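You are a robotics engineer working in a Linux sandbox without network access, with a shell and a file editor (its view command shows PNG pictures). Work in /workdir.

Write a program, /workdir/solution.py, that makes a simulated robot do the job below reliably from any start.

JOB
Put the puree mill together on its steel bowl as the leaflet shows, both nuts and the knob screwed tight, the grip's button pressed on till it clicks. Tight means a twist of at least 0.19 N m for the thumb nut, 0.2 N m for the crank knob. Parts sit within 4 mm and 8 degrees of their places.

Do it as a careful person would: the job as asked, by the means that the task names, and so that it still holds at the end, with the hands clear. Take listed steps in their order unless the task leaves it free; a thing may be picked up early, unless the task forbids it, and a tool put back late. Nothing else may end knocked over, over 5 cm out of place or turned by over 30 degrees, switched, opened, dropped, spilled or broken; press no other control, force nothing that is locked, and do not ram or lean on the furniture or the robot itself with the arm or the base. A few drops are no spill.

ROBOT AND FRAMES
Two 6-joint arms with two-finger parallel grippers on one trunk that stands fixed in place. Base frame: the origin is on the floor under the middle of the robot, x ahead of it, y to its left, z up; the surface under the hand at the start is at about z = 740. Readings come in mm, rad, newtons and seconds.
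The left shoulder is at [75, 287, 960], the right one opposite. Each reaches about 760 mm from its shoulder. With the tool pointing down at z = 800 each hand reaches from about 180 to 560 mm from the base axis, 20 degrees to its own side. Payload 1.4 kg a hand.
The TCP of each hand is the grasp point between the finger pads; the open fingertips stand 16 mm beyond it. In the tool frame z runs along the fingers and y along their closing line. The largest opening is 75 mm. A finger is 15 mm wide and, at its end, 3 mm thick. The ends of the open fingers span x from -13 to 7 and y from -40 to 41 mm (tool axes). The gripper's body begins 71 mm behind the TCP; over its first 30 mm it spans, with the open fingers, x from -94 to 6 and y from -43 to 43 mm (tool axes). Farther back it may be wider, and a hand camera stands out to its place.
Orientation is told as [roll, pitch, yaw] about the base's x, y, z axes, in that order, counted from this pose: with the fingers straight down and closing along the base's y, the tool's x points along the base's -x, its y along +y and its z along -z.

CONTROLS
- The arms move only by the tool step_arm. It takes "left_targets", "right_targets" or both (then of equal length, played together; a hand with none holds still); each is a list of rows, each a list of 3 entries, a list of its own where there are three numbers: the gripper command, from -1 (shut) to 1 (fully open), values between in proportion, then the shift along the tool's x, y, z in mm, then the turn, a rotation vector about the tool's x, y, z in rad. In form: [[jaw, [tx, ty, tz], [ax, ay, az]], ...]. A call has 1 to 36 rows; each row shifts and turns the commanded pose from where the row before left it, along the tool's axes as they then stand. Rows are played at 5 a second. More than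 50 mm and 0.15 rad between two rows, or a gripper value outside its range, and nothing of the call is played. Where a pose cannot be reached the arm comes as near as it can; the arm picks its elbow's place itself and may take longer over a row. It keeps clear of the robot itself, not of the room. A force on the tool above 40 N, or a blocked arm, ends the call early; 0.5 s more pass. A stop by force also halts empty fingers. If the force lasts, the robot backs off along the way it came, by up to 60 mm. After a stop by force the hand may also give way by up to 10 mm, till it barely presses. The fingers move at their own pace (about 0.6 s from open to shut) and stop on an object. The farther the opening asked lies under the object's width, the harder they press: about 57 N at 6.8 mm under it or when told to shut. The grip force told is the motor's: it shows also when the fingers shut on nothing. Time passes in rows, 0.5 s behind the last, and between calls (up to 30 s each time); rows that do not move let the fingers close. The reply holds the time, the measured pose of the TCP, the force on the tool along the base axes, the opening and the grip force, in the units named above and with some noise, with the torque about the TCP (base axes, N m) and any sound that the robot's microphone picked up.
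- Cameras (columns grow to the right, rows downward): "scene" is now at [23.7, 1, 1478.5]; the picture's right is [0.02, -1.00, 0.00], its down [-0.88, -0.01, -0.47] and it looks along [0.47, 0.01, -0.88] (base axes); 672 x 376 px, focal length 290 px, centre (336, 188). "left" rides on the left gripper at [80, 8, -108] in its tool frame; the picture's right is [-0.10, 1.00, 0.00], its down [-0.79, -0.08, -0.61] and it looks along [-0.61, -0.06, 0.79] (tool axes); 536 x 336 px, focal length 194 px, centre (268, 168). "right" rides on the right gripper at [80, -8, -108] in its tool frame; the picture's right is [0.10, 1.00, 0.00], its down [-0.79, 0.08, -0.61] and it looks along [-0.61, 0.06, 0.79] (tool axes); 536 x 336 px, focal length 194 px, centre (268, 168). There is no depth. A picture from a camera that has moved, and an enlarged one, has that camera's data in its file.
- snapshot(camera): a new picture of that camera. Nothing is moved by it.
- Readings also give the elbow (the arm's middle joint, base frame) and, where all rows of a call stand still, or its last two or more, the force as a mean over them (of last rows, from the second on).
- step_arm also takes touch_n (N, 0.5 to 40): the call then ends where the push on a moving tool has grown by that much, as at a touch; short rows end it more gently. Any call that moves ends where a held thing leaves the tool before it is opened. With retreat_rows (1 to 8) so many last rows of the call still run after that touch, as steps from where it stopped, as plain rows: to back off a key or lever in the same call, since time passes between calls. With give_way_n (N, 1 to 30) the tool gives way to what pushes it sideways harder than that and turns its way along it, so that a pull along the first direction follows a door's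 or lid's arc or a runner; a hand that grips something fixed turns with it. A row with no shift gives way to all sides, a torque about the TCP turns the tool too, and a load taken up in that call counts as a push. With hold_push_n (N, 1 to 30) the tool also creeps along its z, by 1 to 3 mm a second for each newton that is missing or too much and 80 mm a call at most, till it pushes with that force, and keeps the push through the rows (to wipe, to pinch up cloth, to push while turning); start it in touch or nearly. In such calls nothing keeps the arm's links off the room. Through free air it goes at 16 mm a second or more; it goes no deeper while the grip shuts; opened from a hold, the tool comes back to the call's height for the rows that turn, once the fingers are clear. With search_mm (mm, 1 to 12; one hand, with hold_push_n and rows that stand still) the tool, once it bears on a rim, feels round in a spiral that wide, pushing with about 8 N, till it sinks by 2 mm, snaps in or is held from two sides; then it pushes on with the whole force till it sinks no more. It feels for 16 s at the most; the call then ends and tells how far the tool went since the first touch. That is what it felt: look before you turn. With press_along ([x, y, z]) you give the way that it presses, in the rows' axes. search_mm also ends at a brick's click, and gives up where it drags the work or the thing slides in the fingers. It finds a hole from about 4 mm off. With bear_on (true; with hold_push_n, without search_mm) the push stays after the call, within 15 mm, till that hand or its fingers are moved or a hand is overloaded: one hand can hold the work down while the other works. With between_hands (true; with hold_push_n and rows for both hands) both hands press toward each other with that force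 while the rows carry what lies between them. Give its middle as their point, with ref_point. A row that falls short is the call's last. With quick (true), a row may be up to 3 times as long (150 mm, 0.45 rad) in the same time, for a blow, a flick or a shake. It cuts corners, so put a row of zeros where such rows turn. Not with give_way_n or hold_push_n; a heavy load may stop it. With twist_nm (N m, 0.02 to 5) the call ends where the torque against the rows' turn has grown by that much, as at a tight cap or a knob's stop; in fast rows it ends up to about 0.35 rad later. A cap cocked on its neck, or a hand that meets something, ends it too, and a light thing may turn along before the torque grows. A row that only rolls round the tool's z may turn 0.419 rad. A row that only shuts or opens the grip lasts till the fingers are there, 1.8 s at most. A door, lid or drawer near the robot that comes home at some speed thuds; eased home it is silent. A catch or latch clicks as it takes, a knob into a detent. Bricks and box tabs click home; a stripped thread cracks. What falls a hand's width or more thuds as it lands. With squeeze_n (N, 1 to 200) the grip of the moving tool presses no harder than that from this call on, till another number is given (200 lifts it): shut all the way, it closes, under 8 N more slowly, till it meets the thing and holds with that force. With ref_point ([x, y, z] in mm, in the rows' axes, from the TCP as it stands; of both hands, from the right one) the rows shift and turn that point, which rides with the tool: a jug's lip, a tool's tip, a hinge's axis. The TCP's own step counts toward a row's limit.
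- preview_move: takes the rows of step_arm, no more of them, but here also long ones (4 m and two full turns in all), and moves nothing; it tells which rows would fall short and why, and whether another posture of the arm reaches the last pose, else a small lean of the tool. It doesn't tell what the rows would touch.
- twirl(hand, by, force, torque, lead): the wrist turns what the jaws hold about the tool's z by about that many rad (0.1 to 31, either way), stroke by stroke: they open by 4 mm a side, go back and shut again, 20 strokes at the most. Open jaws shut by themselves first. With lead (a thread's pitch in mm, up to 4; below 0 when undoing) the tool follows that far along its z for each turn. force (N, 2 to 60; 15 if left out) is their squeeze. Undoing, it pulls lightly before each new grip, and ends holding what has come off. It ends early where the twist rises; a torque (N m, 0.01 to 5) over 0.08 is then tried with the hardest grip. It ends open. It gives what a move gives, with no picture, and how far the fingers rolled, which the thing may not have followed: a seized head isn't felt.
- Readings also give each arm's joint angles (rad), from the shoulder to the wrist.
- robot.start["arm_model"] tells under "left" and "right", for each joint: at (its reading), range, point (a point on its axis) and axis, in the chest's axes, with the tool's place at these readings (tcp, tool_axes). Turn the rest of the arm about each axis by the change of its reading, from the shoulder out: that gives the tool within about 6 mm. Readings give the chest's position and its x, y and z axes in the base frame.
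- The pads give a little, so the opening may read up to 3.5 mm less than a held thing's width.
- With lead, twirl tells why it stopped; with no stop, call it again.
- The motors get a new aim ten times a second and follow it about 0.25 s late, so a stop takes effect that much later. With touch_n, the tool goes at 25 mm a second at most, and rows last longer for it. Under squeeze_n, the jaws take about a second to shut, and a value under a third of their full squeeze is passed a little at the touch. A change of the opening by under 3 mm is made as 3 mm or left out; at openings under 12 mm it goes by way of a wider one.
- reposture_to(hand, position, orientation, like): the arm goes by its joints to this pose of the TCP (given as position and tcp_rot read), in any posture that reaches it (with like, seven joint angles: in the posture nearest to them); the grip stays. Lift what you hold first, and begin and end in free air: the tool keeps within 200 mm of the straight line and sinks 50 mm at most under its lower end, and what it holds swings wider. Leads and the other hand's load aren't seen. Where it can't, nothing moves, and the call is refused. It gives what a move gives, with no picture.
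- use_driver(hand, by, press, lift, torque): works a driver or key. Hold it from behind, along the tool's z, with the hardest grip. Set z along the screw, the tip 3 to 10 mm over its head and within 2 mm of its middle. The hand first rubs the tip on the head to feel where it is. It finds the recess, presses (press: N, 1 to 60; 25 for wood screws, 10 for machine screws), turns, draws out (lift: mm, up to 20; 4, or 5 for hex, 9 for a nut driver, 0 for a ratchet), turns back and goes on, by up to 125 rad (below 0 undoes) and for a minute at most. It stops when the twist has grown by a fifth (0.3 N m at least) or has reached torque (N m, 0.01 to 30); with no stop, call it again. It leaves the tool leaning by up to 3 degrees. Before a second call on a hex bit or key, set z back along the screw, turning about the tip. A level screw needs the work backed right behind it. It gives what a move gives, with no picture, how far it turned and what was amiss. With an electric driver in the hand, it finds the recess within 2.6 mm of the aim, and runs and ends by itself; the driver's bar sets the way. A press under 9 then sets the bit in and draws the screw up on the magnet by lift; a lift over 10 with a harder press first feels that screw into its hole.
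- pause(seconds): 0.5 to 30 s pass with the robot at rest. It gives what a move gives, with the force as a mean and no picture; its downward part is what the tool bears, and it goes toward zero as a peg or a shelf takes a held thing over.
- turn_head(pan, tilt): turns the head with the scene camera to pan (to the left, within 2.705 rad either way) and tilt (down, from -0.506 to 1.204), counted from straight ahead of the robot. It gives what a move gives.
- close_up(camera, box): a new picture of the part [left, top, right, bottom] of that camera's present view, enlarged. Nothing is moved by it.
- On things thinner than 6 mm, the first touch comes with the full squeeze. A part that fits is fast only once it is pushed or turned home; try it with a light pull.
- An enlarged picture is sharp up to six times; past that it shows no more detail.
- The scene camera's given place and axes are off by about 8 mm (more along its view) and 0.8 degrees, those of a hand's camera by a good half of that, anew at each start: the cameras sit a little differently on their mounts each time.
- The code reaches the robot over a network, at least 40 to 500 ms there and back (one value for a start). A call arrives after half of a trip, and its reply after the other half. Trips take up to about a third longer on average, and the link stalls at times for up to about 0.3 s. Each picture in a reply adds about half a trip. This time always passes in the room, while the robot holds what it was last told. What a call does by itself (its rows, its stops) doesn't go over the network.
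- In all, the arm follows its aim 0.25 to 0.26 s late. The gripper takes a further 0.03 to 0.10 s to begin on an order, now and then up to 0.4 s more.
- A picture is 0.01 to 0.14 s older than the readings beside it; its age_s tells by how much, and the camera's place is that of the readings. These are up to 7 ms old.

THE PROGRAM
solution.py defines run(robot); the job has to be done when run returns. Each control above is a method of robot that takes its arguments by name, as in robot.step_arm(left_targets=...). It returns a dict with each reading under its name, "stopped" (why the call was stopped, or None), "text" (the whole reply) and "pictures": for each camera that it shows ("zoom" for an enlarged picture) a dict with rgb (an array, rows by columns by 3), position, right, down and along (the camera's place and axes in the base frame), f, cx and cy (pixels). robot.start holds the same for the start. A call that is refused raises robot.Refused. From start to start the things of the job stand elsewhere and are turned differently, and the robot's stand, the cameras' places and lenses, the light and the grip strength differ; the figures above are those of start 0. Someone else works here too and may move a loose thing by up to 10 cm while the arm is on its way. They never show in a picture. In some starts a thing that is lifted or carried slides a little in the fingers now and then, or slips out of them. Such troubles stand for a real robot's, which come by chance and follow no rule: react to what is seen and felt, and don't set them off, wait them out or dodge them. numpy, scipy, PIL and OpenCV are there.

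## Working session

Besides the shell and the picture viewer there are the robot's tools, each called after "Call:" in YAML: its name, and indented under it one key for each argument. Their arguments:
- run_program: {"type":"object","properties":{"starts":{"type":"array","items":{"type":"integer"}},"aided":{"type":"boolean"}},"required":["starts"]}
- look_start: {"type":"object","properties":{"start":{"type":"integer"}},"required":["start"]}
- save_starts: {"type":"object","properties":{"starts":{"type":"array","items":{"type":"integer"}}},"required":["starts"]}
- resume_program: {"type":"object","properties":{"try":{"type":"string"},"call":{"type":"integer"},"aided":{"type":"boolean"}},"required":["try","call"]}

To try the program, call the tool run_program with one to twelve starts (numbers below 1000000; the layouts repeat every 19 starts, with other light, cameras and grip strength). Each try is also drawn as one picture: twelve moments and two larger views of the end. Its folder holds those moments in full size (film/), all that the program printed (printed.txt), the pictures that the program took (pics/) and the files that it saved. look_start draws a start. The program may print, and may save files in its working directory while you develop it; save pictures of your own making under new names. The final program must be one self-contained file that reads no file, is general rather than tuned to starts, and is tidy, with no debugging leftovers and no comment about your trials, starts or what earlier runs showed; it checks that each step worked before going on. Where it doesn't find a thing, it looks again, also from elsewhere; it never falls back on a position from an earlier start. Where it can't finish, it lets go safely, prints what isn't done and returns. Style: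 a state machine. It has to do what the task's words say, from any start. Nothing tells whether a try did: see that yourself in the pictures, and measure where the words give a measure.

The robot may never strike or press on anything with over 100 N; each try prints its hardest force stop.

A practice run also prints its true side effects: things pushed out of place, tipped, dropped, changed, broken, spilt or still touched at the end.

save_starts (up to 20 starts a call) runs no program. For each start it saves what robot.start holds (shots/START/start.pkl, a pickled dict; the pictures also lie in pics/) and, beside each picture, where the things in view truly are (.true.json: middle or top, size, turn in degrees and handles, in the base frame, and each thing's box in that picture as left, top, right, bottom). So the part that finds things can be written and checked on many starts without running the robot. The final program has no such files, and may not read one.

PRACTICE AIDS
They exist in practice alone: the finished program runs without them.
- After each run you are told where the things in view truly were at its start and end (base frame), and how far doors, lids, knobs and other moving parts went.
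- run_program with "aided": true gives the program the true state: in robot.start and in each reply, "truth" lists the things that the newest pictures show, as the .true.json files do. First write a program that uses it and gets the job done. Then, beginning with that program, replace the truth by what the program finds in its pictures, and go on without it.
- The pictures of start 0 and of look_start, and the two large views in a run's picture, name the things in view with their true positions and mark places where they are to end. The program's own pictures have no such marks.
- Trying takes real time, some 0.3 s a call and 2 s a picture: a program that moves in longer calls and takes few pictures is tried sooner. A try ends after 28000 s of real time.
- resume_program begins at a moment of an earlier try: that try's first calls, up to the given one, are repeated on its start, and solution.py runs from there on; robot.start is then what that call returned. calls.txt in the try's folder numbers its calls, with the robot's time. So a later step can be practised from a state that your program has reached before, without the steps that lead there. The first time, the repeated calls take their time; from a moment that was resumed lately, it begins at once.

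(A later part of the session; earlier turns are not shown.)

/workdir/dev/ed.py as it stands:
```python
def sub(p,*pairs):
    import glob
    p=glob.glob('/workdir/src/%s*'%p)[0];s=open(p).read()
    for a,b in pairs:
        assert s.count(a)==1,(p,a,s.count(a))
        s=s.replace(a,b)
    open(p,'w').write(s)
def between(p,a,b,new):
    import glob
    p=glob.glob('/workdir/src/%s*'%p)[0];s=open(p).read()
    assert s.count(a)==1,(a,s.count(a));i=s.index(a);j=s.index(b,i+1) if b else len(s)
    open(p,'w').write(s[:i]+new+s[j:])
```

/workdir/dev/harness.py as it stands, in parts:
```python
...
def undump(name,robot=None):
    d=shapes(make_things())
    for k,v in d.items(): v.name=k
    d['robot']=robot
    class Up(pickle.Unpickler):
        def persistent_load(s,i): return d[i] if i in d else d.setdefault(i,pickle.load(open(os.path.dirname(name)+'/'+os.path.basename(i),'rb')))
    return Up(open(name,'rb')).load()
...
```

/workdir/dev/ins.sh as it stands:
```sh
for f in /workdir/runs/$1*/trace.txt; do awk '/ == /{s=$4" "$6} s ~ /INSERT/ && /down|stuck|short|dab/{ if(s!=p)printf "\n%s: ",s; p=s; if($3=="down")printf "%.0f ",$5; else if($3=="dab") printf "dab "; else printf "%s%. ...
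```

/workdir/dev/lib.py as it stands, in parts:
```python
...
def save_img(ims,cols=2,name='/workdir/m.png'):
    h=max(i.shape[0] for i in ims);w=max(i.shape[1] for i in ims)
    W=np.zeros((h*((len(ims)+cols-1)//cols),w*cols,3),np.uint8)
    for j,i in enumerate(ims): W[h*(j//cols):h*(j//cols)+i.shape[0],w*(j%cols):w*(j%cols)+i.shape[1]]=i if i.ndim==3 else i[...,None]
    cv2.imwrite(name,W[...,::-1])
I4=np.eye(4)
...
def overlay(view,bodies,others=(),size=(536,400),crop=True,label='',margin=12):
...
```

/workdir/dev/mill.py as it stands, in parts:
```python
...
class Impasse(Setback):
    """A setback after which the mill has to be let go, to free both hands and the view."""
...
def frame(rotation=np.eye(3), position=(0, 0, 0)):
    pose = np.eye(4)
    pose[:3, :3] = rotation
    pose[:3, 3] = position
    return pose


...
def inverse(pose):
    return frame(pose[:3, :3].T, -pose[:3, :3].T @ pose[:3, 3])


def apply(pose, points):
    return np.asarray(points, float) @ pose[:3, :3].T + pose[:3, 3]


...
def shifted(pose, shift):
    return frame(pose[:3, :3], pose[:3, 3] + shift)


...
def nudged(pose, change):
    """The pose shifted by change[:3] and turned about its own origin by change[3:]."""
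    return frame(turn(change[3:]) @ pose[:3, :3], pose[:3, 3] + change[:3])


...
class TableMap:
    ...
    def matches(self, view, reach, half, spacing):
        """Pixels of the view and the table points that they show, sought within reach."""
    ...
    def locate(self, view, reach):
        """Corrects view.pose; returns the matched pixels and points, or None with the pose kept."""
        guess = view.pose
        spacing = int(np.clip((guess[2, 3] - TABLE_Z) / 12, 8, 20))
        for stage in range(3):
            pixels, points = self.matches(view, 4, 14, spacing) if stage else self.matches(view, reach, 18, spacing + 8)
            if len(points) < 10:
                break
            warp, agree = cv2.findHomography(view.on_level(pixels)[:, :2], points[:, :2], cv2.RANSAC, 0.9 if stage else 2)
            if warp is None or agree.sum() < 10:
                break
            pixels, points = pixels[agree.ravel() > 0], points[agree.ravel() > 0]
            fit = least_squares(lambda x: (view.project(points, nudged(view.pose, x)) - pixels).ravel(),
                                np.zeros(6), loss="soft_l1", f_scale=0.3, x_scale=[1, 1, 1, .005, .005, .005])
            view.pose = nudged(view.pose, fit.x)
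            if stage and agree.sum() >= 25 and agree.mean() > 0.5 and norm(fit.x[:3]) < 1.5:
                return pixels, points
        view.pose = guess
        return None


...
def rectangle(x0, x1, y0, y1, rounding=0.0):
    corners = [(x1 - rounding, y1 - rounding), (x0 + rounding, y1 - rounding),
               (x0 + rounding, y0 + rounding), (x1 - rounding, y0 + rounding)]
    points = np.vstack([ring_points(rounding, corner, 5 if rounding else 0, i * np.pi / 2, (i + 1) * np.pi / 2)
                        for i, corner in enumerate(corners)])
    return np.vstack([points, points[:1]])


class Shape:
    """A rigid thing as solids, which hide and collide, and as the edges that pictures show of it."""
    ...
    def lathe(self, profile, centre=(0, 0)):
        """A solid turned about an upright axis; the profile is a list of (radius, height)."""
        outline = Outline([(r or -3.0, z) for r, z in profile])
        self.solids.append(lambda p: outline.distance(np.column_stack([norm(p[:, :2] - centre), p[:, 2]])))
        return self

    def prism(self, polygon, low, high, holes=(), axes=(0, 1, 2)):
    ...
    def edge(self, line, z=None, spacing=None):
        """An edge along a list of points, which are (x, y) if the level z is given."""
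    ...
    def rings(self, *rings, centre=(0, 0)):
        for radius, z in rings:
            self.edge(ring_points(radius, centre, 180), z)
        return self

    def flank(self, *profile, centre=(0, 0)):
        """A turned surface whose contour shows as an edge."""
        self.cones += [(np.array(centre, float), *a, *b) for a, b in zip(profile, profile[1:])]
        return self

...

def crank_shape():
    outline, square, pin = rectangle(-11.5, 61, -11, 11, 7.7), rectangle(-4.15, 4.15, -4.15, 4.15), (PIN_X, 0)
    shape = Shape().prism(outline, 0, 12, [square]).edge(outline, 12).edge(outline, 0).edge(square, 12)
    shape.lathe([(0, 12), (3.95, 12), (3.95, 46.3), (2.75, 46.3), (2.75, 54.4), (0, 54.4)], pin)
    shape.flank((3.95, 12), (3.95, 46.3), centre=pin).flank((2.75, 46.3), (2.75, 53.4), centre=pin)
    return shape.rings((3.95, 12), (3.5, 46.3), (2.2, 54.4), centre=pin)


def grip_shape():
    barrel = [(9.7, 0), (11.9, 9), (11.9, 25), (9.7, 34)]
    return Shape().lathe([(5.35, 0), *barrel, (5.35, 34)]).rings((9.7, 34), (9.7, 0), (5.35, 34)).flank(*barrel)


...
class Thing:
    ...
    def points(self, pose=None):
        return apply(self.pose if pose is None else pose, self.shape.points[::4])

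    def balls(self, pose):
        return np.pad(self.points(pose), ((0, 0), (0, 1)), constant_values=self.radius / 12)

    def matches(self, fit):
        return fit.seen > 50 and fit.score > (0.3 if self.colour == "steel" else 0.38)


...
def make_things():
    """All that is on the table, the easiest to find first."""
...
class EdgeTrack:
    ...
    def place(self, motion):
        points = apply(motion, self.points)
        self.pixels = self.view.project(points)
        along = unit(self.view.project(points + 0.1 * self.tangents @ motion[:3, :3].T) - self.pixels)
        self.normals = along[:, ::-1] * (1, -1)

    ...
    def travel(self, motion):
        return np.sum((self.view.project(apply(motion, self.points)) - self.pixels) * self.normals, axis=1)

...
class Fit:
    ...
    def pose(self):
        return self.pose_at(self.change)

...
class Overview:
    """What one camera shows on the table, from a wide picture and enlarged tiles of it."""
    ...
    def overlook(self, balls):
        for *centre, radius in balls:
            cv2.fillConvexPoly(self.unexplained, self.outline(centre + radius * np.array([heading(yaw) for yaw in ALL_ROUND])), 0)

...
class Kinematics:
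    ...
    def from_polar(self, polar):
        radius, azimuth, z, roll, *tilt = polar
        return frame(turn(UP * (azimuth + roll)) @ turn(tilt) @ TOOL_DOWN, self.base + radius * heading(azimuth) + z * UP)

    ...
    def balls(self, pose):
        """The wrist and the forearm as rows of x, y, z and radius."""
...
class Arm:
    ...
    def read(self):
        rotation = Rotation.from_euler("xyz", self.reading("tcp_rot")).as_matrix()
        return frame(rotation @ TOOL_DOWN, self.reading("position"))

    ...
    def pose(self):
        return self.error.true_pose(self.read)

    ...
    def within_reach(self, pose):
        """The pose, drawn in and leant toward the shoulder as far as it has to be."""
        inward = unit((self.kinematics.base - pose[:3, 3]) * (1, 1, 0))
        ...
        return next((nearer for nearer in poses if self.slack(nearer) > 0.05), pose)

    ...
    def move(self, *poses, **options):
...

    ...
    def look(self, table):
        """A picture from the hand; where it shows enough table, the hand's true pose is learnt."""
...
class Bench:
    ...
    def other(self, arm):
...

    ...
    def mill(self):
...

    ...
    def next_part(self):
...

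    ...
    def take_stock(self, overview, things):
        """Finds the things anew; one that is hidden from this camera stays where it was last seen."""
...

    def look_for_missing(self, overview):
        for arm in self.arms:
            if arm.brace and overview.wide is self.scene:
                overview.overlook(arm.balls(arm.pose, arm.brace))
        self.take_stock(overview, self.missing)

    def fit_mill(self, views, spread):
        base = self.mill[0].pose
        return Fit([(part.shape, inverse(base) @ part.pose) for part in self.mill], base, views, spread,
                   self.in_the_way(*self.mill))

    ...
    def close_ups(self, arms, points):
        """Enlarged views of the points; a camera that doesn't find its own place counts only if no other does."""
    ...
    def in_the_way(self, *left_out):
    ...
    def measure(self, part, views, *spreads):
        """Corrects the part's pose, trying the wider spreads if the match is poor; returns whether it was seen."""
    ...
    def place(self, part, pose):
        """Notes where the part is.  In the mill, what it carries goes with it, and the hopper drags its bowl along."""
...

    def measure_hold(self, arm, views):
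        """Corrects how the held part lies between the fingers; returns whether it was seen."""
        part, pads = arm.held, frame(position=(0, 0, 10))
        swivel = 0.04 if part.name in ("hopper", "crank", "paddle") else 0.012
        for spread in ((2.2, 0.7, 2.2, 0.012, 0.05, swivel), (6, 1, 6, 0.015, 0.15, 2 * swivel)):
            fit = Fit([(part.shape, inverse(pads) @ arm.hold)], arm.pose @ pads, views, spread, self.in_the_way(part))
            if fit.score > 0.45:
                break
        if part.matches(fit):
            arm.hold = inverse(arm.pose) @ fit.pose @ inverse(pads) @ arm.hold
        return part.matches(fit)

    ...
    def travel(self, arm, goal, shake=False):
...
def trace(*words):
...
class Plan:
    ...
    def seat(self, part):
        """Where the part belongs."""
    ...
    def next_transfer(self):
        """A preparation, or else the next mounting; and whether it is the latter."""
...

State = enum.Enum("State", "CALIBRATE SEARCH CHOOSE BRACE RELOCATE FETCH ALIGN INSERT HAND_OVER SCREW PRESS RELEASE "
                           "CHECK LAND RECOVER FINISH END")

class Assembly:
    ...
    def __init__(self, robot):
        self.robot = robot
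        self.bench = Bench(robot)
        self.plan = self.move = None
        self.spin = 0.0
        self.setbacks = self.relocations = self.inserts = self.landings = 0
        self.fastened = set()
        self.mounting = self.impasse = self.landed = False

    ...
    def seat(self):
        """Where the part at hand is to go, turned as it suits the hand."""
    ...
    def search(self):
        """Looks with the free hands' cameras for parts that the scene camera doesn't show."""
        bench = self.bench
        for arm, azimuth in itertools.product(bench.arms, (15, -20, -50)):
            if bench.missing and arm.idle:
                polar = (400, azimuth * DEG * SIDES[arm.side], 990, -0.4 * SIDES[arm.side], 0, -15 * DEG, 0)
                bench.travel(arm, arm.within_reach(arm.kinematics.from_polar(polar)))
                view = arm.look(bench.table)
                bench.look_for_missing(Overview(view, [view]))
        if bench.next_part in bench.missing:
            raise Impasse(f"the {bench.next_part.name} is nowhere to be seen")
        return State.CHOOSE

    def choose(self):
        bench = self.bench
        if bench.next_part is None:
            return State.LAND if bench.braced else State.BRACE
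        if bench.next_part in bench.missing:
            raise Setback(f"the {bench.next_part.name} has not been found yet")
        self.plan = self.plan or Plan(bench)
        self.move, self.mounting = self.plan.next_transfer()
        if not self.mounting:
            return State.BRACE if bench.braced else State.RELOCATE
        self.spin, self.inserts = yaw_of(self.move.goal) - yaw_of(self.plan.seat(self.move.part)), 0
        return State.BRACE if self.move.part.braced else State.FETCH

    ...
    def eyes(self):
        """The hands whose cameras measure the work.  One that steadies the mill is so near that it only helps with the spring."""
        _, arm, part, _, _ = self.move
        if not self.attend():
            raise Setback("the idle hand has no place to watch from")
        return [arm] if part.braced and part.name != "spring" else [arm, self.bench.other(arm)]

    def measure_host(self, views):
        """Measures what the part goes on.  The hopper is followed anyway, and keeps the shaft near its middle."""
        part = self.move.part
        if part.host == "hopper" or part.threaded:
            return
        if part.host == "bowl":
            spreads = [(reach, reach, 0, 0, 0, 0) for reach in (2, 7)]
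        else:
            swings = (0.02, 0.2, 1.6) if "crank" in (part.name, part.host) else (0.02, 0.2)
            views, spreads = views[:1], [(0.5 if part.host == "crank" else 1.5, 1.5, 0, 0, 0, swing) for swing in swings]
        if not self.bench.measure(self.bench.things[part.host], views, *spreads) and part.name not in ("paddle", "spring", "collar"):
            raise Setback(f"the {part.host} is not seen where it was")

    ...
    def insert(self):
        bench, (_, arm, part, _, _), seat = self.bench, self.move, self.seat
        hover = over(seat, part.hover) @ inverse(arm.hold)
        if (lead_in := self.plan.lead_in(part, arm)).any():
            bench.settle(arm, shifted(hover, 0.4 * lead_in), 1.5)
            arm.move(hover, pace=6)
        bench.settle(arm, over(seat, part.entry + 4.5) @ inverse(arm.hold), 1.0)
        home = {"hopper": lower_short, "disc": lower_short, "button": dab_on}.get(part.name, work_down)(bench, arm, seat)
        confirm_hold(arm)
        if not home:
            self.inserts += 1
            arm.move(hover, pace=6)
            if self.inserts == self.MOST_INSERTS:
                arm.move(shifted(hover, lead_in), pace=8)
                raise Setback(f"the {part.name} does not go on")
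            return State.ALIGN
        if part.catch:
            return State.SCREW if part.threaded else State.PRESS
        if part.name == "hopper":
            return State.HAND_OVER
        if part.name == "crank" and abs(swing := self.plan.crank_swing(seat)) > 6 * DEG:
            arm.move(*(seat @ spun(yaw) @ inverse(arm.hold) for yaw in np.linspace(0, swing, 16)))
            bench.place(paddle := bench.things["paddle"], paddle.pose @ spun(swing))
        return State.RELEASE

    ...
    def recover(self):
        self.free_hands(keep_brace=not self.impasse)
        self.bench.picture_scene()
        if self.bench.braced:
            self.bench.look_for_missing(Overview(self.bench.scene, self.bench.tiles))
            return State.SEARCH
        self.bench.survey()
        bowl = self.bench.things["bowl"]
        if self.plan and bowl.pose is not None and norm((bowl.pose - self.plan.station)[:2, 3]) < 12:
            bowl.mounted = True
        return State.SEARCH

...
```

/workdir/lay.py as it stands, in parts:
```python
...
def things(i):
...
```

```bash
cd /workdir; cat dev/tr.sh; grep -E "RELOCATE|FETCH" runs/054_start140/trace.txt | cut -c1-160 | head -14;  awk '$1>=308 && $1<=348' runs/054_start140/trace.txt | grep -E "find|likely" | cut -c1-120; sh dev/tr.sh 054/140 262 286 | cut -c1-200
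```

```text
# tr.sh 033/22 from to
awk -v a=$2 -v b=$3 '$1>=a && $1<=b' /workdir/runs/$(echo $1 | sed 's,/,_start,')/trace.txt | grep -v "likely\|find \|fingers${4:+\\|$4}" | sed -E 's/ +/ /g; s/\[ /[/g' | cut -c1-200
24 30 == RELOCATE right button 1.1 [435.77   0.82 759.     0.59  -0.     0.    -0.  ] [335.1   0.  759.   -0.    0.    0.    0. ]
43 88 == RELOCATE right spring 1.8 [297.69   0.77 759.    -0.19   0.     0.     0.  ] [352.98  -0.13 759.    -0.4    0.     0.    -0.  ]
57 122 == RELOCATE left left nut 5.7 [260.84  -0.95 759.06   0.54   0.     0.42  -0.  ] [321.71   0.06 759.06   1.25   0.     0.42  -0.  ]
77 177 == RELOCATE right right nut 0.5 [329.71   0.61 758.     0.02   0.    -0.    -0.  ] [323.25   0.14 758.     0.12   0.     0.    -0.  ]
93 220 == RELOCATE left knob 4.8 [608.74  -1.21 758.47  -0.31   0.    -0.63   0.  ] [379.     0.16 758.47  -0.16   0.    -0.63   0.  ]
110 269 == FETCH right bowl 1.1 [495.99   0.72 799.65   0.06   0.    -0.21  -0.  ] [405.4    1.02 799.65   0.02  -0.    -0.21   0.  ]
131 315 == RELOCATE right paddle 4.0 [183.92  -0.48 802.9   -0.34  -0.     0.21  -0.  ] [247.29  -0.06 802.9    0.58   0.     0.21  -0.  ]
145 363 == FETCH left hopper 1.4 [430.8   -0.11 798.77  -0.54  -0.18  -0.21  -0.  ] [403.69  -0.64 858.77  -0.41  -0.18  -0.21  -0.  ]
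186 464 == FETCH right disc 3.7 [407.51   0.26 769.06  -0.05   0.    -0.42  -0.  ] [415.54   0.88 836.7    0.41  -0.01  -0.38  -0.  ]
219 530 == FETCH right paddle 5.1 [245.56  -0.06 802.    -0.46   0.     0.     0.  ] [416.52   0.88 871.23   1.98  -0.04  -0.     0.  ]
250 602 == FETCH right spring 3.3 [348.95  -0.13 760.06   0.13  -0.    -0.42   0.  ] [413.9    0.87 867.27   0.42   0.01  -0.47   0.  ]
344 805 == FETCH right spring 4.8 [333.28   0.02 760.06  -0.75  -0.    -0.42  -0.  ] [416.8    0.87 864.15   0.42   0.    -0.42  -0.  ]
370 852 == FETCH left spring 5.0 [428.32  -0.4  759.    -0.12   0.    -0.     0.  ] [386.4   -0.8  865.84   0.26   0.03   0.01   0.  ]
413 938 == FETCH right spring 5.2 [333.62   0.   760.06   0.36  -0.    -0.42   0.  ] [414.25   0.88 864.15   0.41   0.    -0.42  -0.  ]
316 741 likely spring [0.36]
316 741 find spring [(0.15, 295)]
318 747 likely spring [0.64, 0.43, 0.2, 0.13]
318 747 find spring [(0.28, 295), (0.25, 295)]
320 750 likely spring []
320 750 find spring []
322 753 likely spring []
322 753 find spring []
334 772 likely bar [0.54, 0.53]
334 772 find bar [(0.81, 817)]
334 772 likely crank [1.19]
334 772 find crank [(0.68, 411)]
334 772 likely left nut [1.0, 0.96]
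334 772 find left nut [(0.9, 233), (0.88, 233)]
334 772 likely right nut [0.96]
334 772 find right nut [(0.88, 233)]
334 772 likely knob [0.79, 0.26]
334 772 find knob [(0.91, 233)]
334 772 likely collar [0.56]
334 772 find collar [(0.86, 297)]
334 772 likely grip [1.28]
334 772 find grip [(0.86, 344)]
334 772 likely button [1.15]
334 772 find button [(0.79, 263)]
334 772 likely spring []
334 772 find spring []
336 780 likely spring []
336 780 find spring []
338 783 likely spring [0.66, 0.41]
338 783 find spring [(0.14, 295), (0.41, 281)]
262 638 grips right True 18 17.8 58.6
263 638 look right 29 [-0.75 2.03 -3.33 -0.11 -0.45 0.03]
264 638 measure hopper True [(0.8, 587)] [0.88 1.11 -3.34 -0.03 -0.57 -0.06] [327.99 24.68 800.1 ] 73.8 T[327.0, 22.0] z[798.0, 892.0] yaw74.0 tilt3
264 638 raised 3.5 [-3.29 0.18 0.02]
264 638 grips left True 30 29.6 59.1
264 638 look right 29 [0. 0. 0. 0. 0. 0.]
265 638 look left 77 [-0.27 0.59 -0.44 -0.14 0.11 0.08]
267 638 hold spring True [(0.34, 336), (0.33, 374)] [-1.42 -3.82 2.61 -5.81 0.82 0.34] [321.57 11.76 922.78] 14.2 T[323.0, 13.0] z[923.0, 939.0] yaw15.0 tilt2
267 638 measure paddle True [(0.58, 301)] [-0.05 0.14 0.01 -0.01 -0.03 0.58] [329.51 23.85 806.37] -15.6 T[329.0, 21.0] z[806.0, 908.0] yaw-16.0 tilt3
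267 638 == INSERT right spring
269 646 look right 35 [0.81 0.49 0.54 -0.19 0.08 -0.04]
269 646 settle [1.69 0.83 0.98 -0. -0. 0. ]
271 652 look right NOMATCH [0. 0. 0. 0. 0. 0.]
271 652 settle [-1.07 -1.23 -0.77 -0. 0. -0. ]
272 656 down 37.7 47.3
273 656 look right 29 [0.11 0.63 -0.86 0.54 -0.17 -0.28]
273 656 stuck 46.5
276 665 look right 33 [0.46 -1.32 4.89 -0.29 0.83 0.33]
276 665 stuck 51.9
279 677 down 34.9 36.6
280 680 down 24.6 26.0
281 684 down -3 6.9
282 684 look right 37 [-0.56 -0.71 -0.56 0.03 -0.25 -0.23]
282 684 stuck 6.3
285 693 look right 44 [-0.5 1.81 -1.99 -0.15 -0.29 0.18]
285 693 stuck 4.3
285 693 grips right True 18 17.8 59.4
286 697 == ALIGN right spring
```

```bash
cd /workdir/dev; cat > t4.py <<'E'
from harness import *
ims=[]
for d,n in [('054_start135',831),('054_start135',859),('054_start133',0),('054_start134',0)]:
    p=f'/workdir/runs/{d}/ck/f{n:04d}_crank.pkl' if n else sorted(glob.glob(f'/workdir/runs/{d}/ck/f*_crank.pkl'))[-1]
    f=undump(p)[0]
    g=Fit(f.shapes,f.guess,f.views,(0.5,1.5,0,0,0,0.02),f.others)
    ims.append(overlay(f.views[0],[(s,g.pose@p) for s,p in g.shapes],g.others,label=f'{d} {g.score:.2f}',size=(700,480)))
save_img(ims,2)
E
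python3 t4.py
```

```text
(no output)
```

View /workdir/m.png

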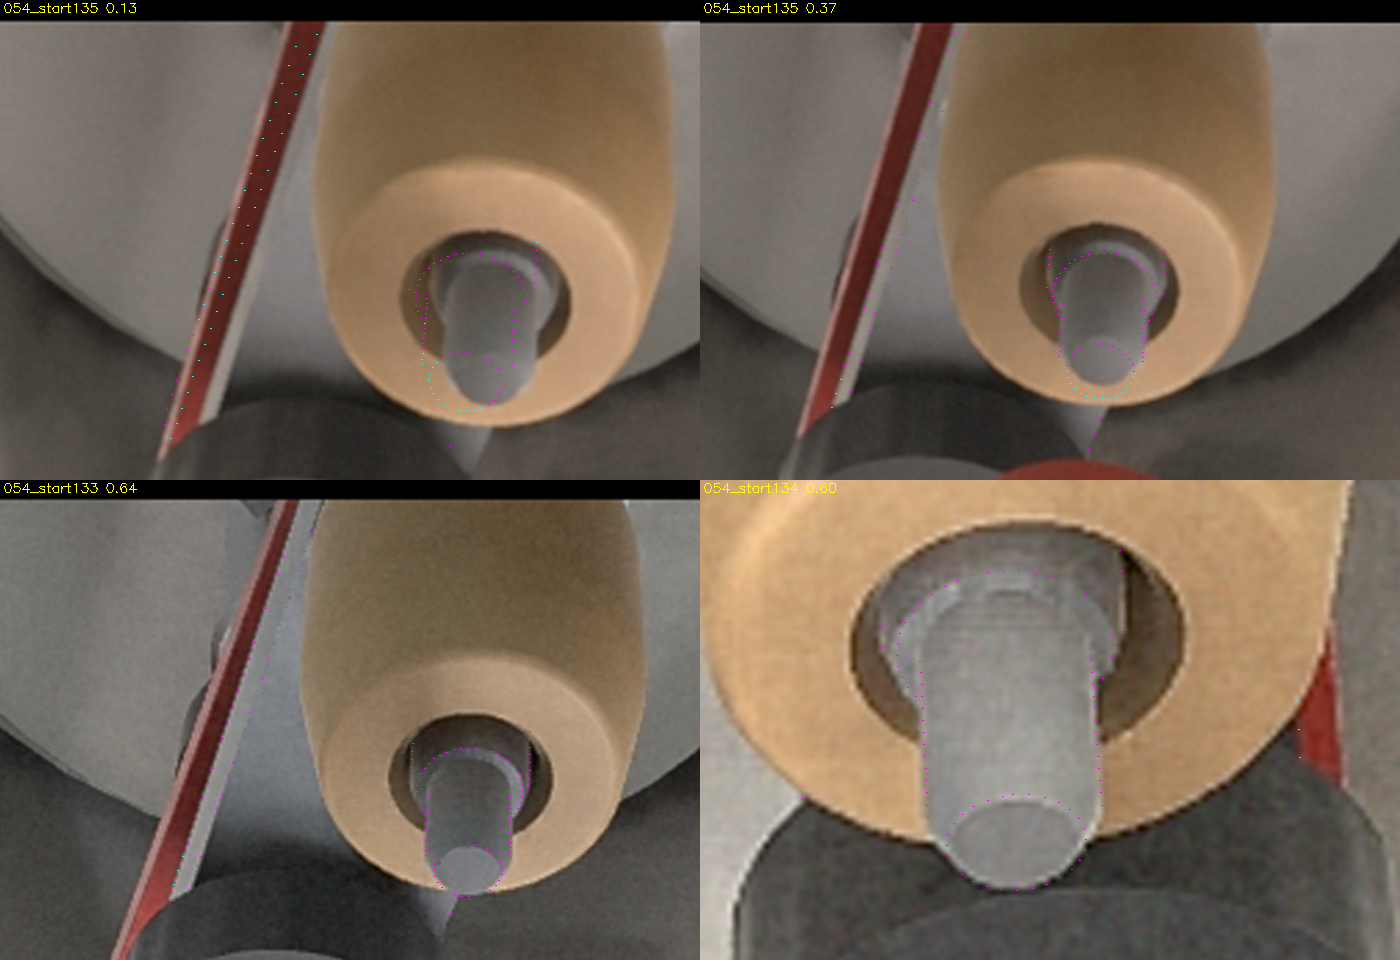

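```bash
cd /workdir/dev; cat > t5.py <<'E'
import glob,re,numpy as np
np.set_printoptions(precision=2,suppress=True,linewidth=200)
num=lambda s:[float(x) for x in re.findall(r'-?\d+\.?\d*(?:e-?\d+)?',s)]
R=[];C=[]
for d in sorted(glob.glob('/workdir/runs/05[234]_*')):
    rows=[];last=None
    for l in open(d+'/trace.txt'):
        w=l.split()
        if w[2]=='look':
            n=0 if w[4]=='NOMATCH' else int(w[4]);c=np.array(num(l.split('[')[1]))
            if c.any() or n==0: last=n
            if c.any() and int(w[0])>100: C.append([n,*c])
        if w[2]=='measure' and w[3]=='hopper' and w[4]=='True':
            p=num(l.split('] [')[-1].split(']')[0]);t=num(l.split(' T[')[1])
            if p[2]>790: rows.append([last,p[0]-t[0],p[1]-t[1],p[2]-(t[2]+t[3])/2])
    rows=np.array(rows);rows[:,1:]-=np.median(rows[:,1:],axis=0);R.append(rows)
    print(d[-12:],np.histogram(rows[:,0],[0,1,35,50,70,100,1000])[0])
R=np.vstack(R);C=np.array(C)
for a,b in [(0,1),(1,35),(35,50),(50,70),(70,100),(100,150),(150,1000)]:
    s=R[(R[:,0]>=a)&(R[:,0]<b)];c=C[(C[:,0]>=a)&(C[:,0]<b)]
    print(a,b,len(s),'hopper rms',np.sqrt((s[:,1:]**2).mean(0)),'max',np.abs(s[:,1:]).max(0),'| look',len(c),np.sqrt((c[:,1:]**2).mean(0)) if len(c) else '')
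E
python3 t5.py
```

```text
052_start101 [ 0  0  2  1  1 56]
052_start110 [ 0  0  0  1  0 54]
052_start112 [ 0  0  0  0  8 25]
052_start117 [ 0  0  1  1  4 70]
053_start118 [ 0  0  4  0  8 41]
053_start119 [ 0  0  0  0  7 47]
053_start122 [ 0  0  3  0  1 51]
053_start123 [ 0  0  0  3  3 47]
054_start133 [ 0  0  0  0  4 47]
054_start134 [ 1  0  0  5  1 47]
054_start135 [ 0  0  0  2 12 35]
054_start140 [4 3 0 0 3 1]
0 1 5 hopper rms [0.58 0.62 0.41] max [0.9  1.18 0.56] | look 0 
1 35 3 hopper rms [0.99 1.42 1.75] max [1.48 2.2  2.99] | look 10 [1.   1.42 2.28 0.27 0.41 0.16]
35 50 10 hopper rms [0.51 1.68 0.49] max [0.95 2.55 1.16] | look 43 [1.45 1.24 1.45 0.23 0.22 0.33]
50 70 13 hopper rms [0.66 1.22 0.59] max [1.17 2.23 1.08] | look 87 [1.14 1.1  1.42 0.3  0.24 0.23]
70 100 52 hopper rms [0.63 1.61 0.44] max [1.81 3.44 1.06] | look 154 [0.77 0.76 1.07 0.16 0.13 0.13]
100 150 173 hopper rms [0.71 1.72 0.34] max [1.88 4.26 1.56] | look 336 [0.77 0.68 0.74 0.12 0.12 0.13]
150 1000 348 hopper rms [0.62 1.29 0.32] max [2.3  3.38 1.62] | look 1089 [0.59 0.67 0.78 0.12 0.1  0.11]
```

```bash
cd /workdir/dev; cat pic.py; python3 pic.py 054/140 263 266 267 276 304 338
```

```text
"""pic.py 052/112 call... : the pictures of these calls side by side"""
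from replay import *
R=Replay(sys.argv[1],1);ims=[]
for n in map(int,sys.argv[2:]):
    n=min(R.pics,key=lambda k:abs(k-n));im=cv2.resize(R.picture(n)['rgb'],(int(os.environ.get('W',536)),int(os.environ.get('W',536))*336//536),interpolation=cv2.INTER_AREA);cv2.putText(im,str(n),(5,15),0,.5,(255,255,0));ims.append(im)
save_img(ims,min(len(ims),3))
```

View /workdir/m.png

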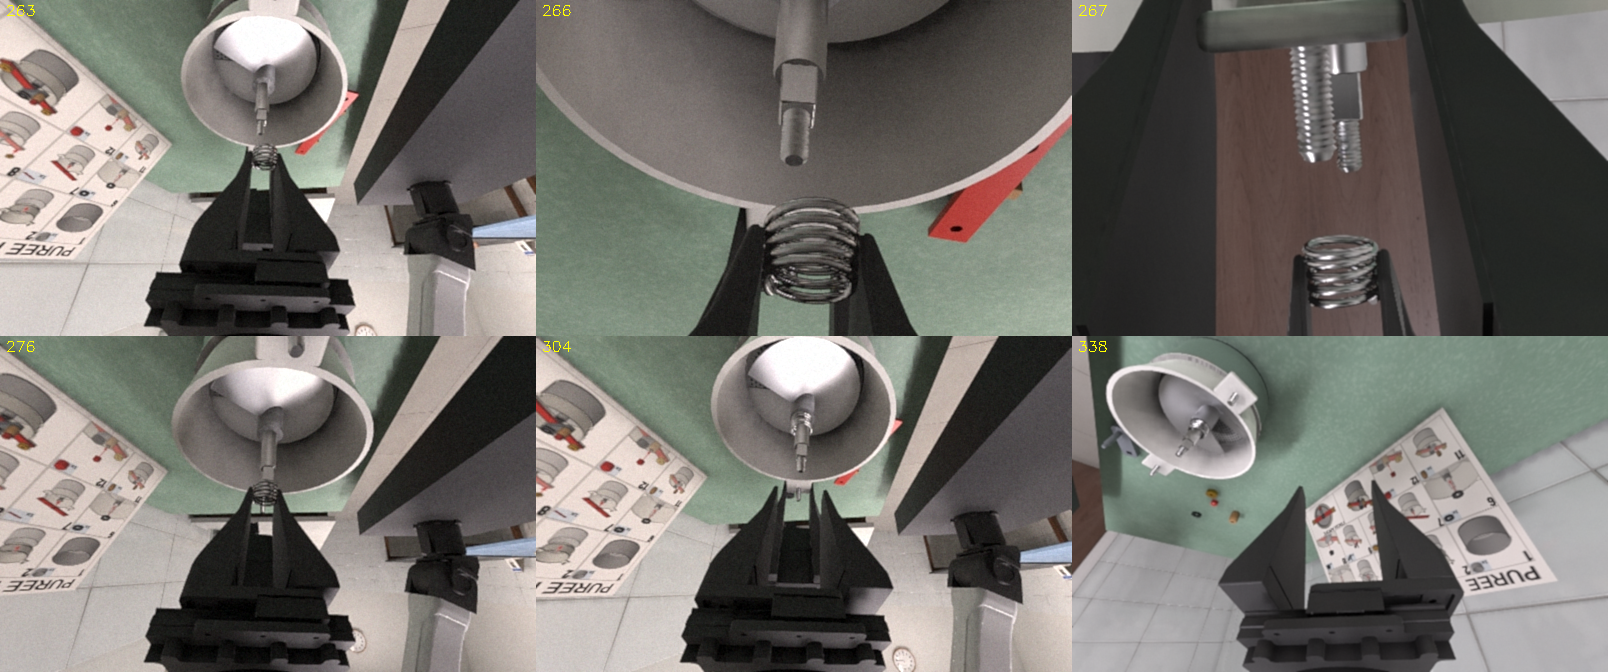

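```bash
cd /workdir/dev; cat > t4.py <<'E'
from harness import *
import re
PIN=Shape().lathe([(0,30),(3.95,30),(3.95,34.3),(2.75,34.3),(2.75,42.4),(0,42.4)]).flank((3.95,30),(3.95,34.3)).flank((2.75,34.3),(2.75,41.4)).rings((3.5,34.3),(2.2,42.4))
T=make_things();ims=[]
for d in sorted(glob.glob('/workdir/runs/05[1234]_*')):
    s='';L=open(d+'/trace.txt').read().split('\n')
    for i,l in enumerate(L):
        if '== ALIGN' in l: s=l.split()[5]
        if '== INSERT' in l: s=''
        if 'measure crank' in l and s in('button',):
            n=int(l.split()[0])
            f=undump(f'{d}/ck/f{n:04d}_crank.pkl')[0]
            gp=[p for s_,p in f.others if getattr(s_,'name','')=='grip'][0];oth=[(s_,p) for s_,p in f.others if getattr(s_,'name','')!='grip']
            g=Fit([(T['grip'].shape,I4)],gp,f.views,(2,2,0,0,0,0),oth+[(T['crank'].shape,f.guess)])
            base=f.guess@frame(position=(50,0,12))
            guess=base@frame(position=(inverse(base)@g.pose)[:3,3]*(1,1,0))
            out=[]
            for gs in (guess,g.pose):
                p=Fit([(PIN,I4)],gs,f.views,(.7,.7,0,0,0,0),oth+[(T['grip'].shape,g.pose)])
                out.append(f"pin {p.score:.2f} {p.seen} {(inverse(base)@p.pose)[:3,3]}")
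            dab=[x for x in L[i:i+35] if ' dab ' in x]
            if dab:
                used=np.array([float(x) for x in re.findall(r'-?\d+\.\d*',l.split('] [')[1])]);up=nudged(f.guess,used*[1,1,1,DEG,DEG,DEG])
                v=np.array([float(x) for x in re.findall(r'-?\d+\.\d*',dab[-1].split('dab')[1])]);v=apply(inverse(base),apply(up,(50,0,46.3))+v)[:2]
            print(d[-12:],f"grip {g.score:.2f} {(inverse(base)@g.pose)[:3,3]}",*out,v if dab else '',sep=' | ')
            ims.append(overlay(f.views[0],[(PIN,p.pose)],p.others,label=f'{d[-12:]} {p.score:.2f}',size=(300,260),margin=25))
save_img(ims,4)
E
python3 t4.py
```

```text
051_start113 | grip 0.47 [-1.77  0.38  0.02] | pin 0.53 121 [-0.98  0.66  0.  ] | pin 0.53 121 [-0.97  0.65  0.02] | [-0.54  0.47]
052_start101 | grip 0.63 [ 0.8  -1.02  0.19] | pin 0.57 103 [ 0.6  -0.78  0.  ] | pin 0.57 103 [ 0.72 -0.83  0.19] | [ 1.13 -0.73]
052_start110 | grip 0.63 [1.12 0.11 0.19] | pin 0.52 103 [0.85 0.38 0.  ] | pin 0.53 103 [0.99 0.37 0.19] | [0.96 0.44]
052_start117 | grip 0.65 [0.84 0.85 0.08] | pin 0.52 103 [0.41 0.31 0.  ] | pin 0.53 103 [0.47 0.31 0.08] | [0.73 0.62]
053_start118 | grip 0.62 [ 0.67 -0.11  0.07] | pin 0.50 104 [1.42 0.08 0.  ] | pin 0.51 104 [1.46 0.06 0.07] | [1.92 0.63]
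053_start119 | grip 0.62 [ 0.61  0.21 -0.02] | pin 0.52 82 [0.32 0.49 0.  ] | pin 0.52 82 [ 0.31  0.49 -0.02] | [ 1.73 -0.23]
053_start122 | grip 0.61 [ 0.67 -0.53  0.1 ] | pin 0.50 104 [ 0.41 -0.05  0.  ] | pin 0.51 104 [ 0.48 -0.06  0.1 ] | [0.66 0.36]
053_start123 | grip 0.62 [ 0.81 -1.55  0.01] | pin 0.52 103 [ 0.56 -1.29  0.  ] | pin 0.52 103 [ 0.56 -1.29  0.01] | [ 0.75 -1.16]
054_start133 | grip 0.71 [0.61 1.17 0.06] | pin 0.62 103 [-0.04  1.01  0.  ] | pin 0.62 103 [0.   1.02 0.06] | [0.47 1.14]
054_start134 | grip 0.68 [ 0.33 -0.29  0.28] | pin 0.62 102 [0.25 0.19 0.  ] | pin 0.63 101 [0.53 0.19 0.28] | [0.11 0.28]
054_start135 | grip 0.60 [1.01 1.39 0.42] | pin 0.40 103 [ 1.58  1.13 -0.  ] | pin 0.40 104 [1.85 1.22 0.42] | [-0.4  -0.44]
054_start135 | grip 0.63 [0.9  1.23 0.42] | pin 0.40 104 [ 1.46  1.01 -0.  ] | pin 0.40 104 [1.73 1.08 0.42] | [1.75 0.36]
```

```bash
cd /workdir/dev; cat > t6.py <<'E'
"""CHECK on an empty seat: false positives"""
from harness import *
import collections
res=collections.defaultdict(list);pos=collections.defaultdict(list)
for d in sorted(glob.glob('/workdir/runs/05[34]_*')):
    for p in sorted(glob.glob(d+'/ck/s*_INSERT.pkl')):
        n=int(os.path.basename(p)[1:5]);st,A=undump(p);part=A.move.part
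        if not part.braced: continue
        fh=[q for q in sorted(glob.glob(d+'/ck/f*_hopper.pkl')) if int(os.path.basename(q)[1:5])<=n][-1]
        views=undump(fh)[0].views;part.pose=A.plan.seat(part)
        fs=[A.bench.fit(part,views,sp) for sp in [(2.5, 2.5, 2.5, 0.015, 0.015, 0.04), (6, 6, 6, 0.05, 0.05, 0.08)]]
        res[part.name].append(round(max(f.score for f in fs),2))
    s=''
    for l in open(d+'/trace.txt'):
        if '==' in l: s=' '.join(l.split()[5:]) if 'CHECK' in l else ''
        if s and f'measure {s} ' in l: pos[s].append(max(x[0] for x in eval('['+l.split('[')[1].split(']')[0]+']')))
for k in res: print(k,'empty',np.array(res[k]),'there',np.array(pos[k]))
E
timeout 570 python3 t6.py
```

```text
disc empty [0.27 0.26 0.3  0.29 0.25 0.22 0.25 0.26] there [0.8  0.73 0.8  0.76 0.76 0.68 0.69 0.73]
paddle empty [0.16 0.19 0.22 0.16 0.18 0.09 0.12 0.21] there [0.65 0.71 0.7  0.7  0.75 0.58 0.72 0.67]
spring empty [0.8  0.42 0.33 0.92 0.34 0.65 0.33 0.32 0.32] there [0.5  0.44 0.46 0.57 0.52 0.51 0.49 0.   0.  ]
collar empty [0.27 0.36 0.3  0.3  0.36 0.24 0.32] there [0.74 0.76 0.78 0.68 0.73 0.71 0.82]
bar empty [0.23 0.24 0.36 0.25 0.23 0.28 0.27] there [0.76 0.76 0.72 0.66 0.8  0.77 0.84]
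left nut empty [0.76 0.4  0.7  0.73 0.46 0.83 0.44] there [0.85 0.88 0.88 0.83 0.9  0.81 0.88]
right nut empty [0.24 0.29 0.25 0.86 0.39 0.2  0.33] there [0.82 0.83 0.88 0.84 0.83 0.82 0.78]
crank empty [0.2  0.19 0.3  0.26 0.25 0.32 0.43] there [0.69 0.68 0.7  0.69 0.68 0.62 0.51]
knob empty [0.24 0.27 0.23 0.22 0.3  0.23 0.28] there [0.72 0.66 0.77 0.77 0.7  0.71 0.76]
grip empty [0.28 0.29 0.29 0.3  0.33 0.38 0.31] there [0.65 0.63 0.61 0.6  0.62 0.64 0.6 ]
button empty [0.58 0.3  0.64 0.7  0.4  0.44 0.43] there [0.83 0.81 0.81 0.8  0.72 0.85 0.67]
```

View /workdir/m.png

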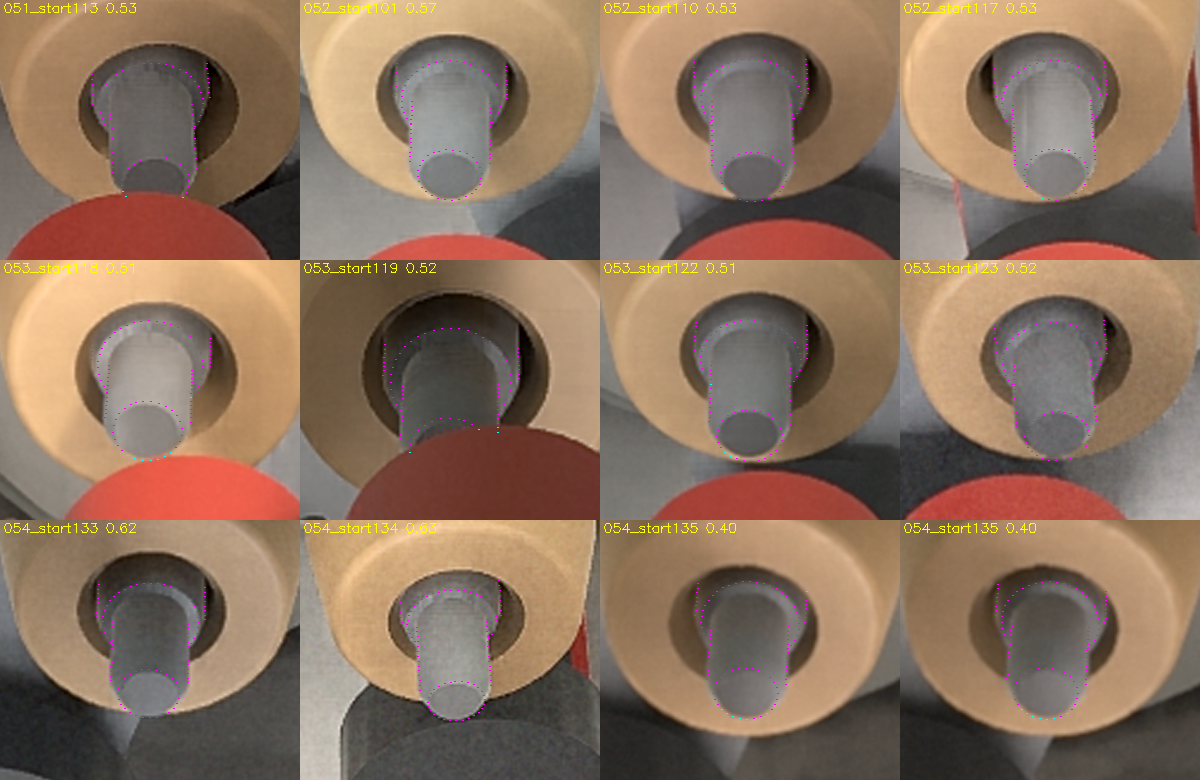

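```bash
cd /workdir/dev; python3 - <<'E'
from ed import *
sub('20',('agree.sum() >= 25','agree.sum() >= 40'))
between('35','def crank_shape():','def grip_shape():','''def pin_shape(low, centre=(0, 0)):
    """The crank's pin from that height up."""
    shape = Shape().lathe([(0, low), (3.95, low), (3.95, 46.3), (2.75, 46.3), (2.75, 54.4), (0, 54.4)], centre)
    shape.flank((3.95, low), (3.95, 46.3), centre=centre).flank((2.75, 46.3), (2.75, 53.4), centre=centre)
    return shape.rings((3.5, 46.3), (2.2, 54.4), centre=centre)


def crank_shape():
    outline, square, pin = rectangle(-11.5, 61, -11, 11, 7.7), rectangle(-4.15, 4.15, -4.15, 4.15), (PIN_X, 0)
    shape = pin_shape(12, pin).rings((3.95, 12), centre=pin)
    return shape.prism(outline, 0, 12, [square]).edge(outline, 12).edge(outline, 0).edge(square, 12)


''')
sub('60',('''    def measure_hold(self, arm, views):''','''    def measure_pin(self, views):
        """Shifts the crank to where its pin shows in the grip's bore; returns whether the grip was seen."""
        crank, grip = self.things["crank"], self.things["grip"]
        if not self.measure(grip, views, (2, 2, 0, 0, 0, 0), (7, 7, 0, 0, 0, 0)):
            return False
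        pin = pin_shape(42), frame(position=-grip.place[2] * UP)
        fit = Fit([pin], grip.pose, views, (0.7, 0.7, 0, 0, 0, 0), self.in_the_way(crank))
        crank.pose = (fit.pose if crank.matches(fit) else grip.pose) @ inverse(frame(position=grip.place))
        return True

    def measure_hold(self, arm, views):'''),
('''    def fit_mill(self, views, spread):''','''    def look_round(self, arm, azimuth):
        """Seeks the missing parts with a hand's camera; a find counts if a close-up bears it out."""
        lost, polar = self.missing, (400, azimuth * SIDES[arm.side], 990, -0.4 * SIDES[arm.side], 0, -15 * DEG, 0)
        self.travel(arm, arm.within_reach(arm.kinematics.from_polar(polar)))
        view = arm.look(self.table)
        self.take_stock(Overview(view, [view]), lost)
        for part in lost:
            if part.pose is not None and not self.measure(part, self.close_ups([arm], part.points()), (5, 5, 0, 0, 0, 0.1)):
                part.pose = None

    def fit_mill(self, views, spread):'''))
between('60','    def look_for_missing(self, overview):','    def look_round(','''    def look_past_holder(self):
        """Seeks the missing parts in the last pictures of the scene, while a hand steadies the mill."""
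        overview = Overview(self.scene, self.tiles)
        for arm in self.arms:
            if arm.brace:
                overview.overlook(arm.balls(arm.pose, arm.brace))
        self.take_stock(overview, self.missing)

''')
between('90','''        for arm, azimuth in itertools.product(bench.arms, (15, -20, -50)):''','    def choose(self):','''        for arm, azimuth in itertools.product(bench.arms, (15 * DEG, -20 * DEG, -50 * DEG)):
            if bench.missing and arm.idle:
                bench.look_round(arm, azimuth)
        if bench.next_part not in bench.missing:
            return State.CHOOSE
        if bench.braced and self.lowered is bench.next_part:
            return State.REVISIT
        raise Impasse(f"the {bench.next_part.name} is nowhere to be seen")

    def revisit(self):
        """Takes the hand back over the mill, where a part that was lost on its way down may sit after all."""
        _, arm, part, grasp, _ = self.move
        self.lowered = None
        self.bench.travel(arm, arm.within_reach(shifted(self.seat @ grasp, (part.hover + 10) * UP)))
        return State.CHECK

''')
sub('90',('''"CALIBRATE SEARCH CHOOSE BRACE RELOCATE FETCH ALIGN INSERT HAND_OVER SCREW PRESS RELEASE "
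                           "CHECK LAND RECOVER FINISH END"''','''"CALIBRATE SEARCH REVISIT CHOOSE RELOCATE BRACE FETCH ALIGN INSERT HAND_OVER SCREW PRESS "
                           "RELEASE CHECK LAND RECOVER FINISH END"'''),
('self.plan = self.move = None','self.plan = self.move = self.lowered = None'),
('self.bench.look_for_missing(Overview(self.bench.scene, self.bench.tiles))','self.bench.look_past_holder()'),
('''        home = {"hopper"''','''        self.lowered = part
        home = {"hopper"'''),
('''        self.move, self.mounting = self.plan.next_transfer()
''','''        (self.move, self.mounting), self.lowered = self.plan.next_transfer(), None
'''),
('''        return [arm] if part.braced and part.name != "spring" else [arm, self.bench.other(arm)]''',
'''        both = not part.braced or part.name == "spring" and arm.look(self.bench.table).matched
        return [arm, self.bench.other(arm)] if both else [arm]'''),
('''        if part.host == "hopper" or part.threaded:
            return
''','''        if part.host == "hopper" or part.threaded or part.name == "button" and self.bench.measure_pin(views):
            return
'''))
E
cat replay.py; sh ins.sh 054 | cut -c1-260
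```

```text
from harness import *
class Replay:
    class Refused(Exception): pass
    def __init__(s,run,n):
        s.d=d='/workdir/runs/'+run.replace('/','_start');s.L={x[0]:x for x in pickle.load(open(d+'/log.pkl','rb'))};s.n=n
        calls=[int(l.split()[0]) for l in open(d+'/calls.txt') if 'snapshot' in l or 'close_up' in l]
        s.pics=dict(zip(calls[::-1],sorted(glob.glob(d+'/pics/*.png'),key=lambda f:-int(os.path.basename(f).split('_')[0]))));s.truth={}
        for i in range(min(s.L),n+1): Rec.note(s,s.L[i][3])
    def picture(s,n):
        j=json.load(open(s.pics[n][:-4]+'.json'));j['rgb']=cv2.imread(s.pics[n])[...,::-1].copy();return j
    def __getattr__(s,name):
        def f(**k):
            s.n+=1;_,nm,kk,r=s.L[s.n];assert nm==name,(s.n,nm,name);r=dict(r);Rec.note(s,r)
            if s.n in s.pics: r['pictures']={('zoom' if name=='close_up' else k['camera']):s.picture(s.n)}
            return r
        return f
def at(run,n):
    R=Replay(run,n);st,A=undump(glob.glob(R.d+f'/ck/s{n:04d}_*.pkl')[0],R);return st,A
def states(run,pat):
    import re
    return [int(l.split()[0]) for l in open('/workdir/runs/'+run.replace('/','_start')+'/trace.txt') if re.search(pat,l)]
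mill.trace=lambda *a:None
|hopper: sh5 |disc: sh13 |paddle: 25 14 0 |spring: 39 30 2 1 |collar: 24 14 0 |bar: 16 7 -0 |left: 5 5 |right: 6 4 |crank: 19 9 0 |knob: 6 |grip: 32 19 -1 |button: dab 
|hopper: sh8 |disc: sh13 |paddle: 23 12 0 |spring: 38 25 1 |collar: 24 12 -0 |bar: 16 6 -1 |left: 6 6 |right: 5 5 |crank: 17 5 -1 |knob: 6 6 |grip: 34 21 -1 |button: dab 
|hopper: sh6 |disc: sh14 |paddle: 26 16 1 |spring: 44 st44 29 3 st3 |collar: 24 12 -1 |bar: 15 4 -0 |left: 7 6 |right: 6 6 |crank: 17 6 0 |knob: 6 6 |grip: 33 21 1 |button: dab dab dab 
|hopper: sh8 |disc: sh13 |paddle: 24 12 1 |spring: 47 st46 st52 37 26 7 st6 st4 40 28 1 1 
```

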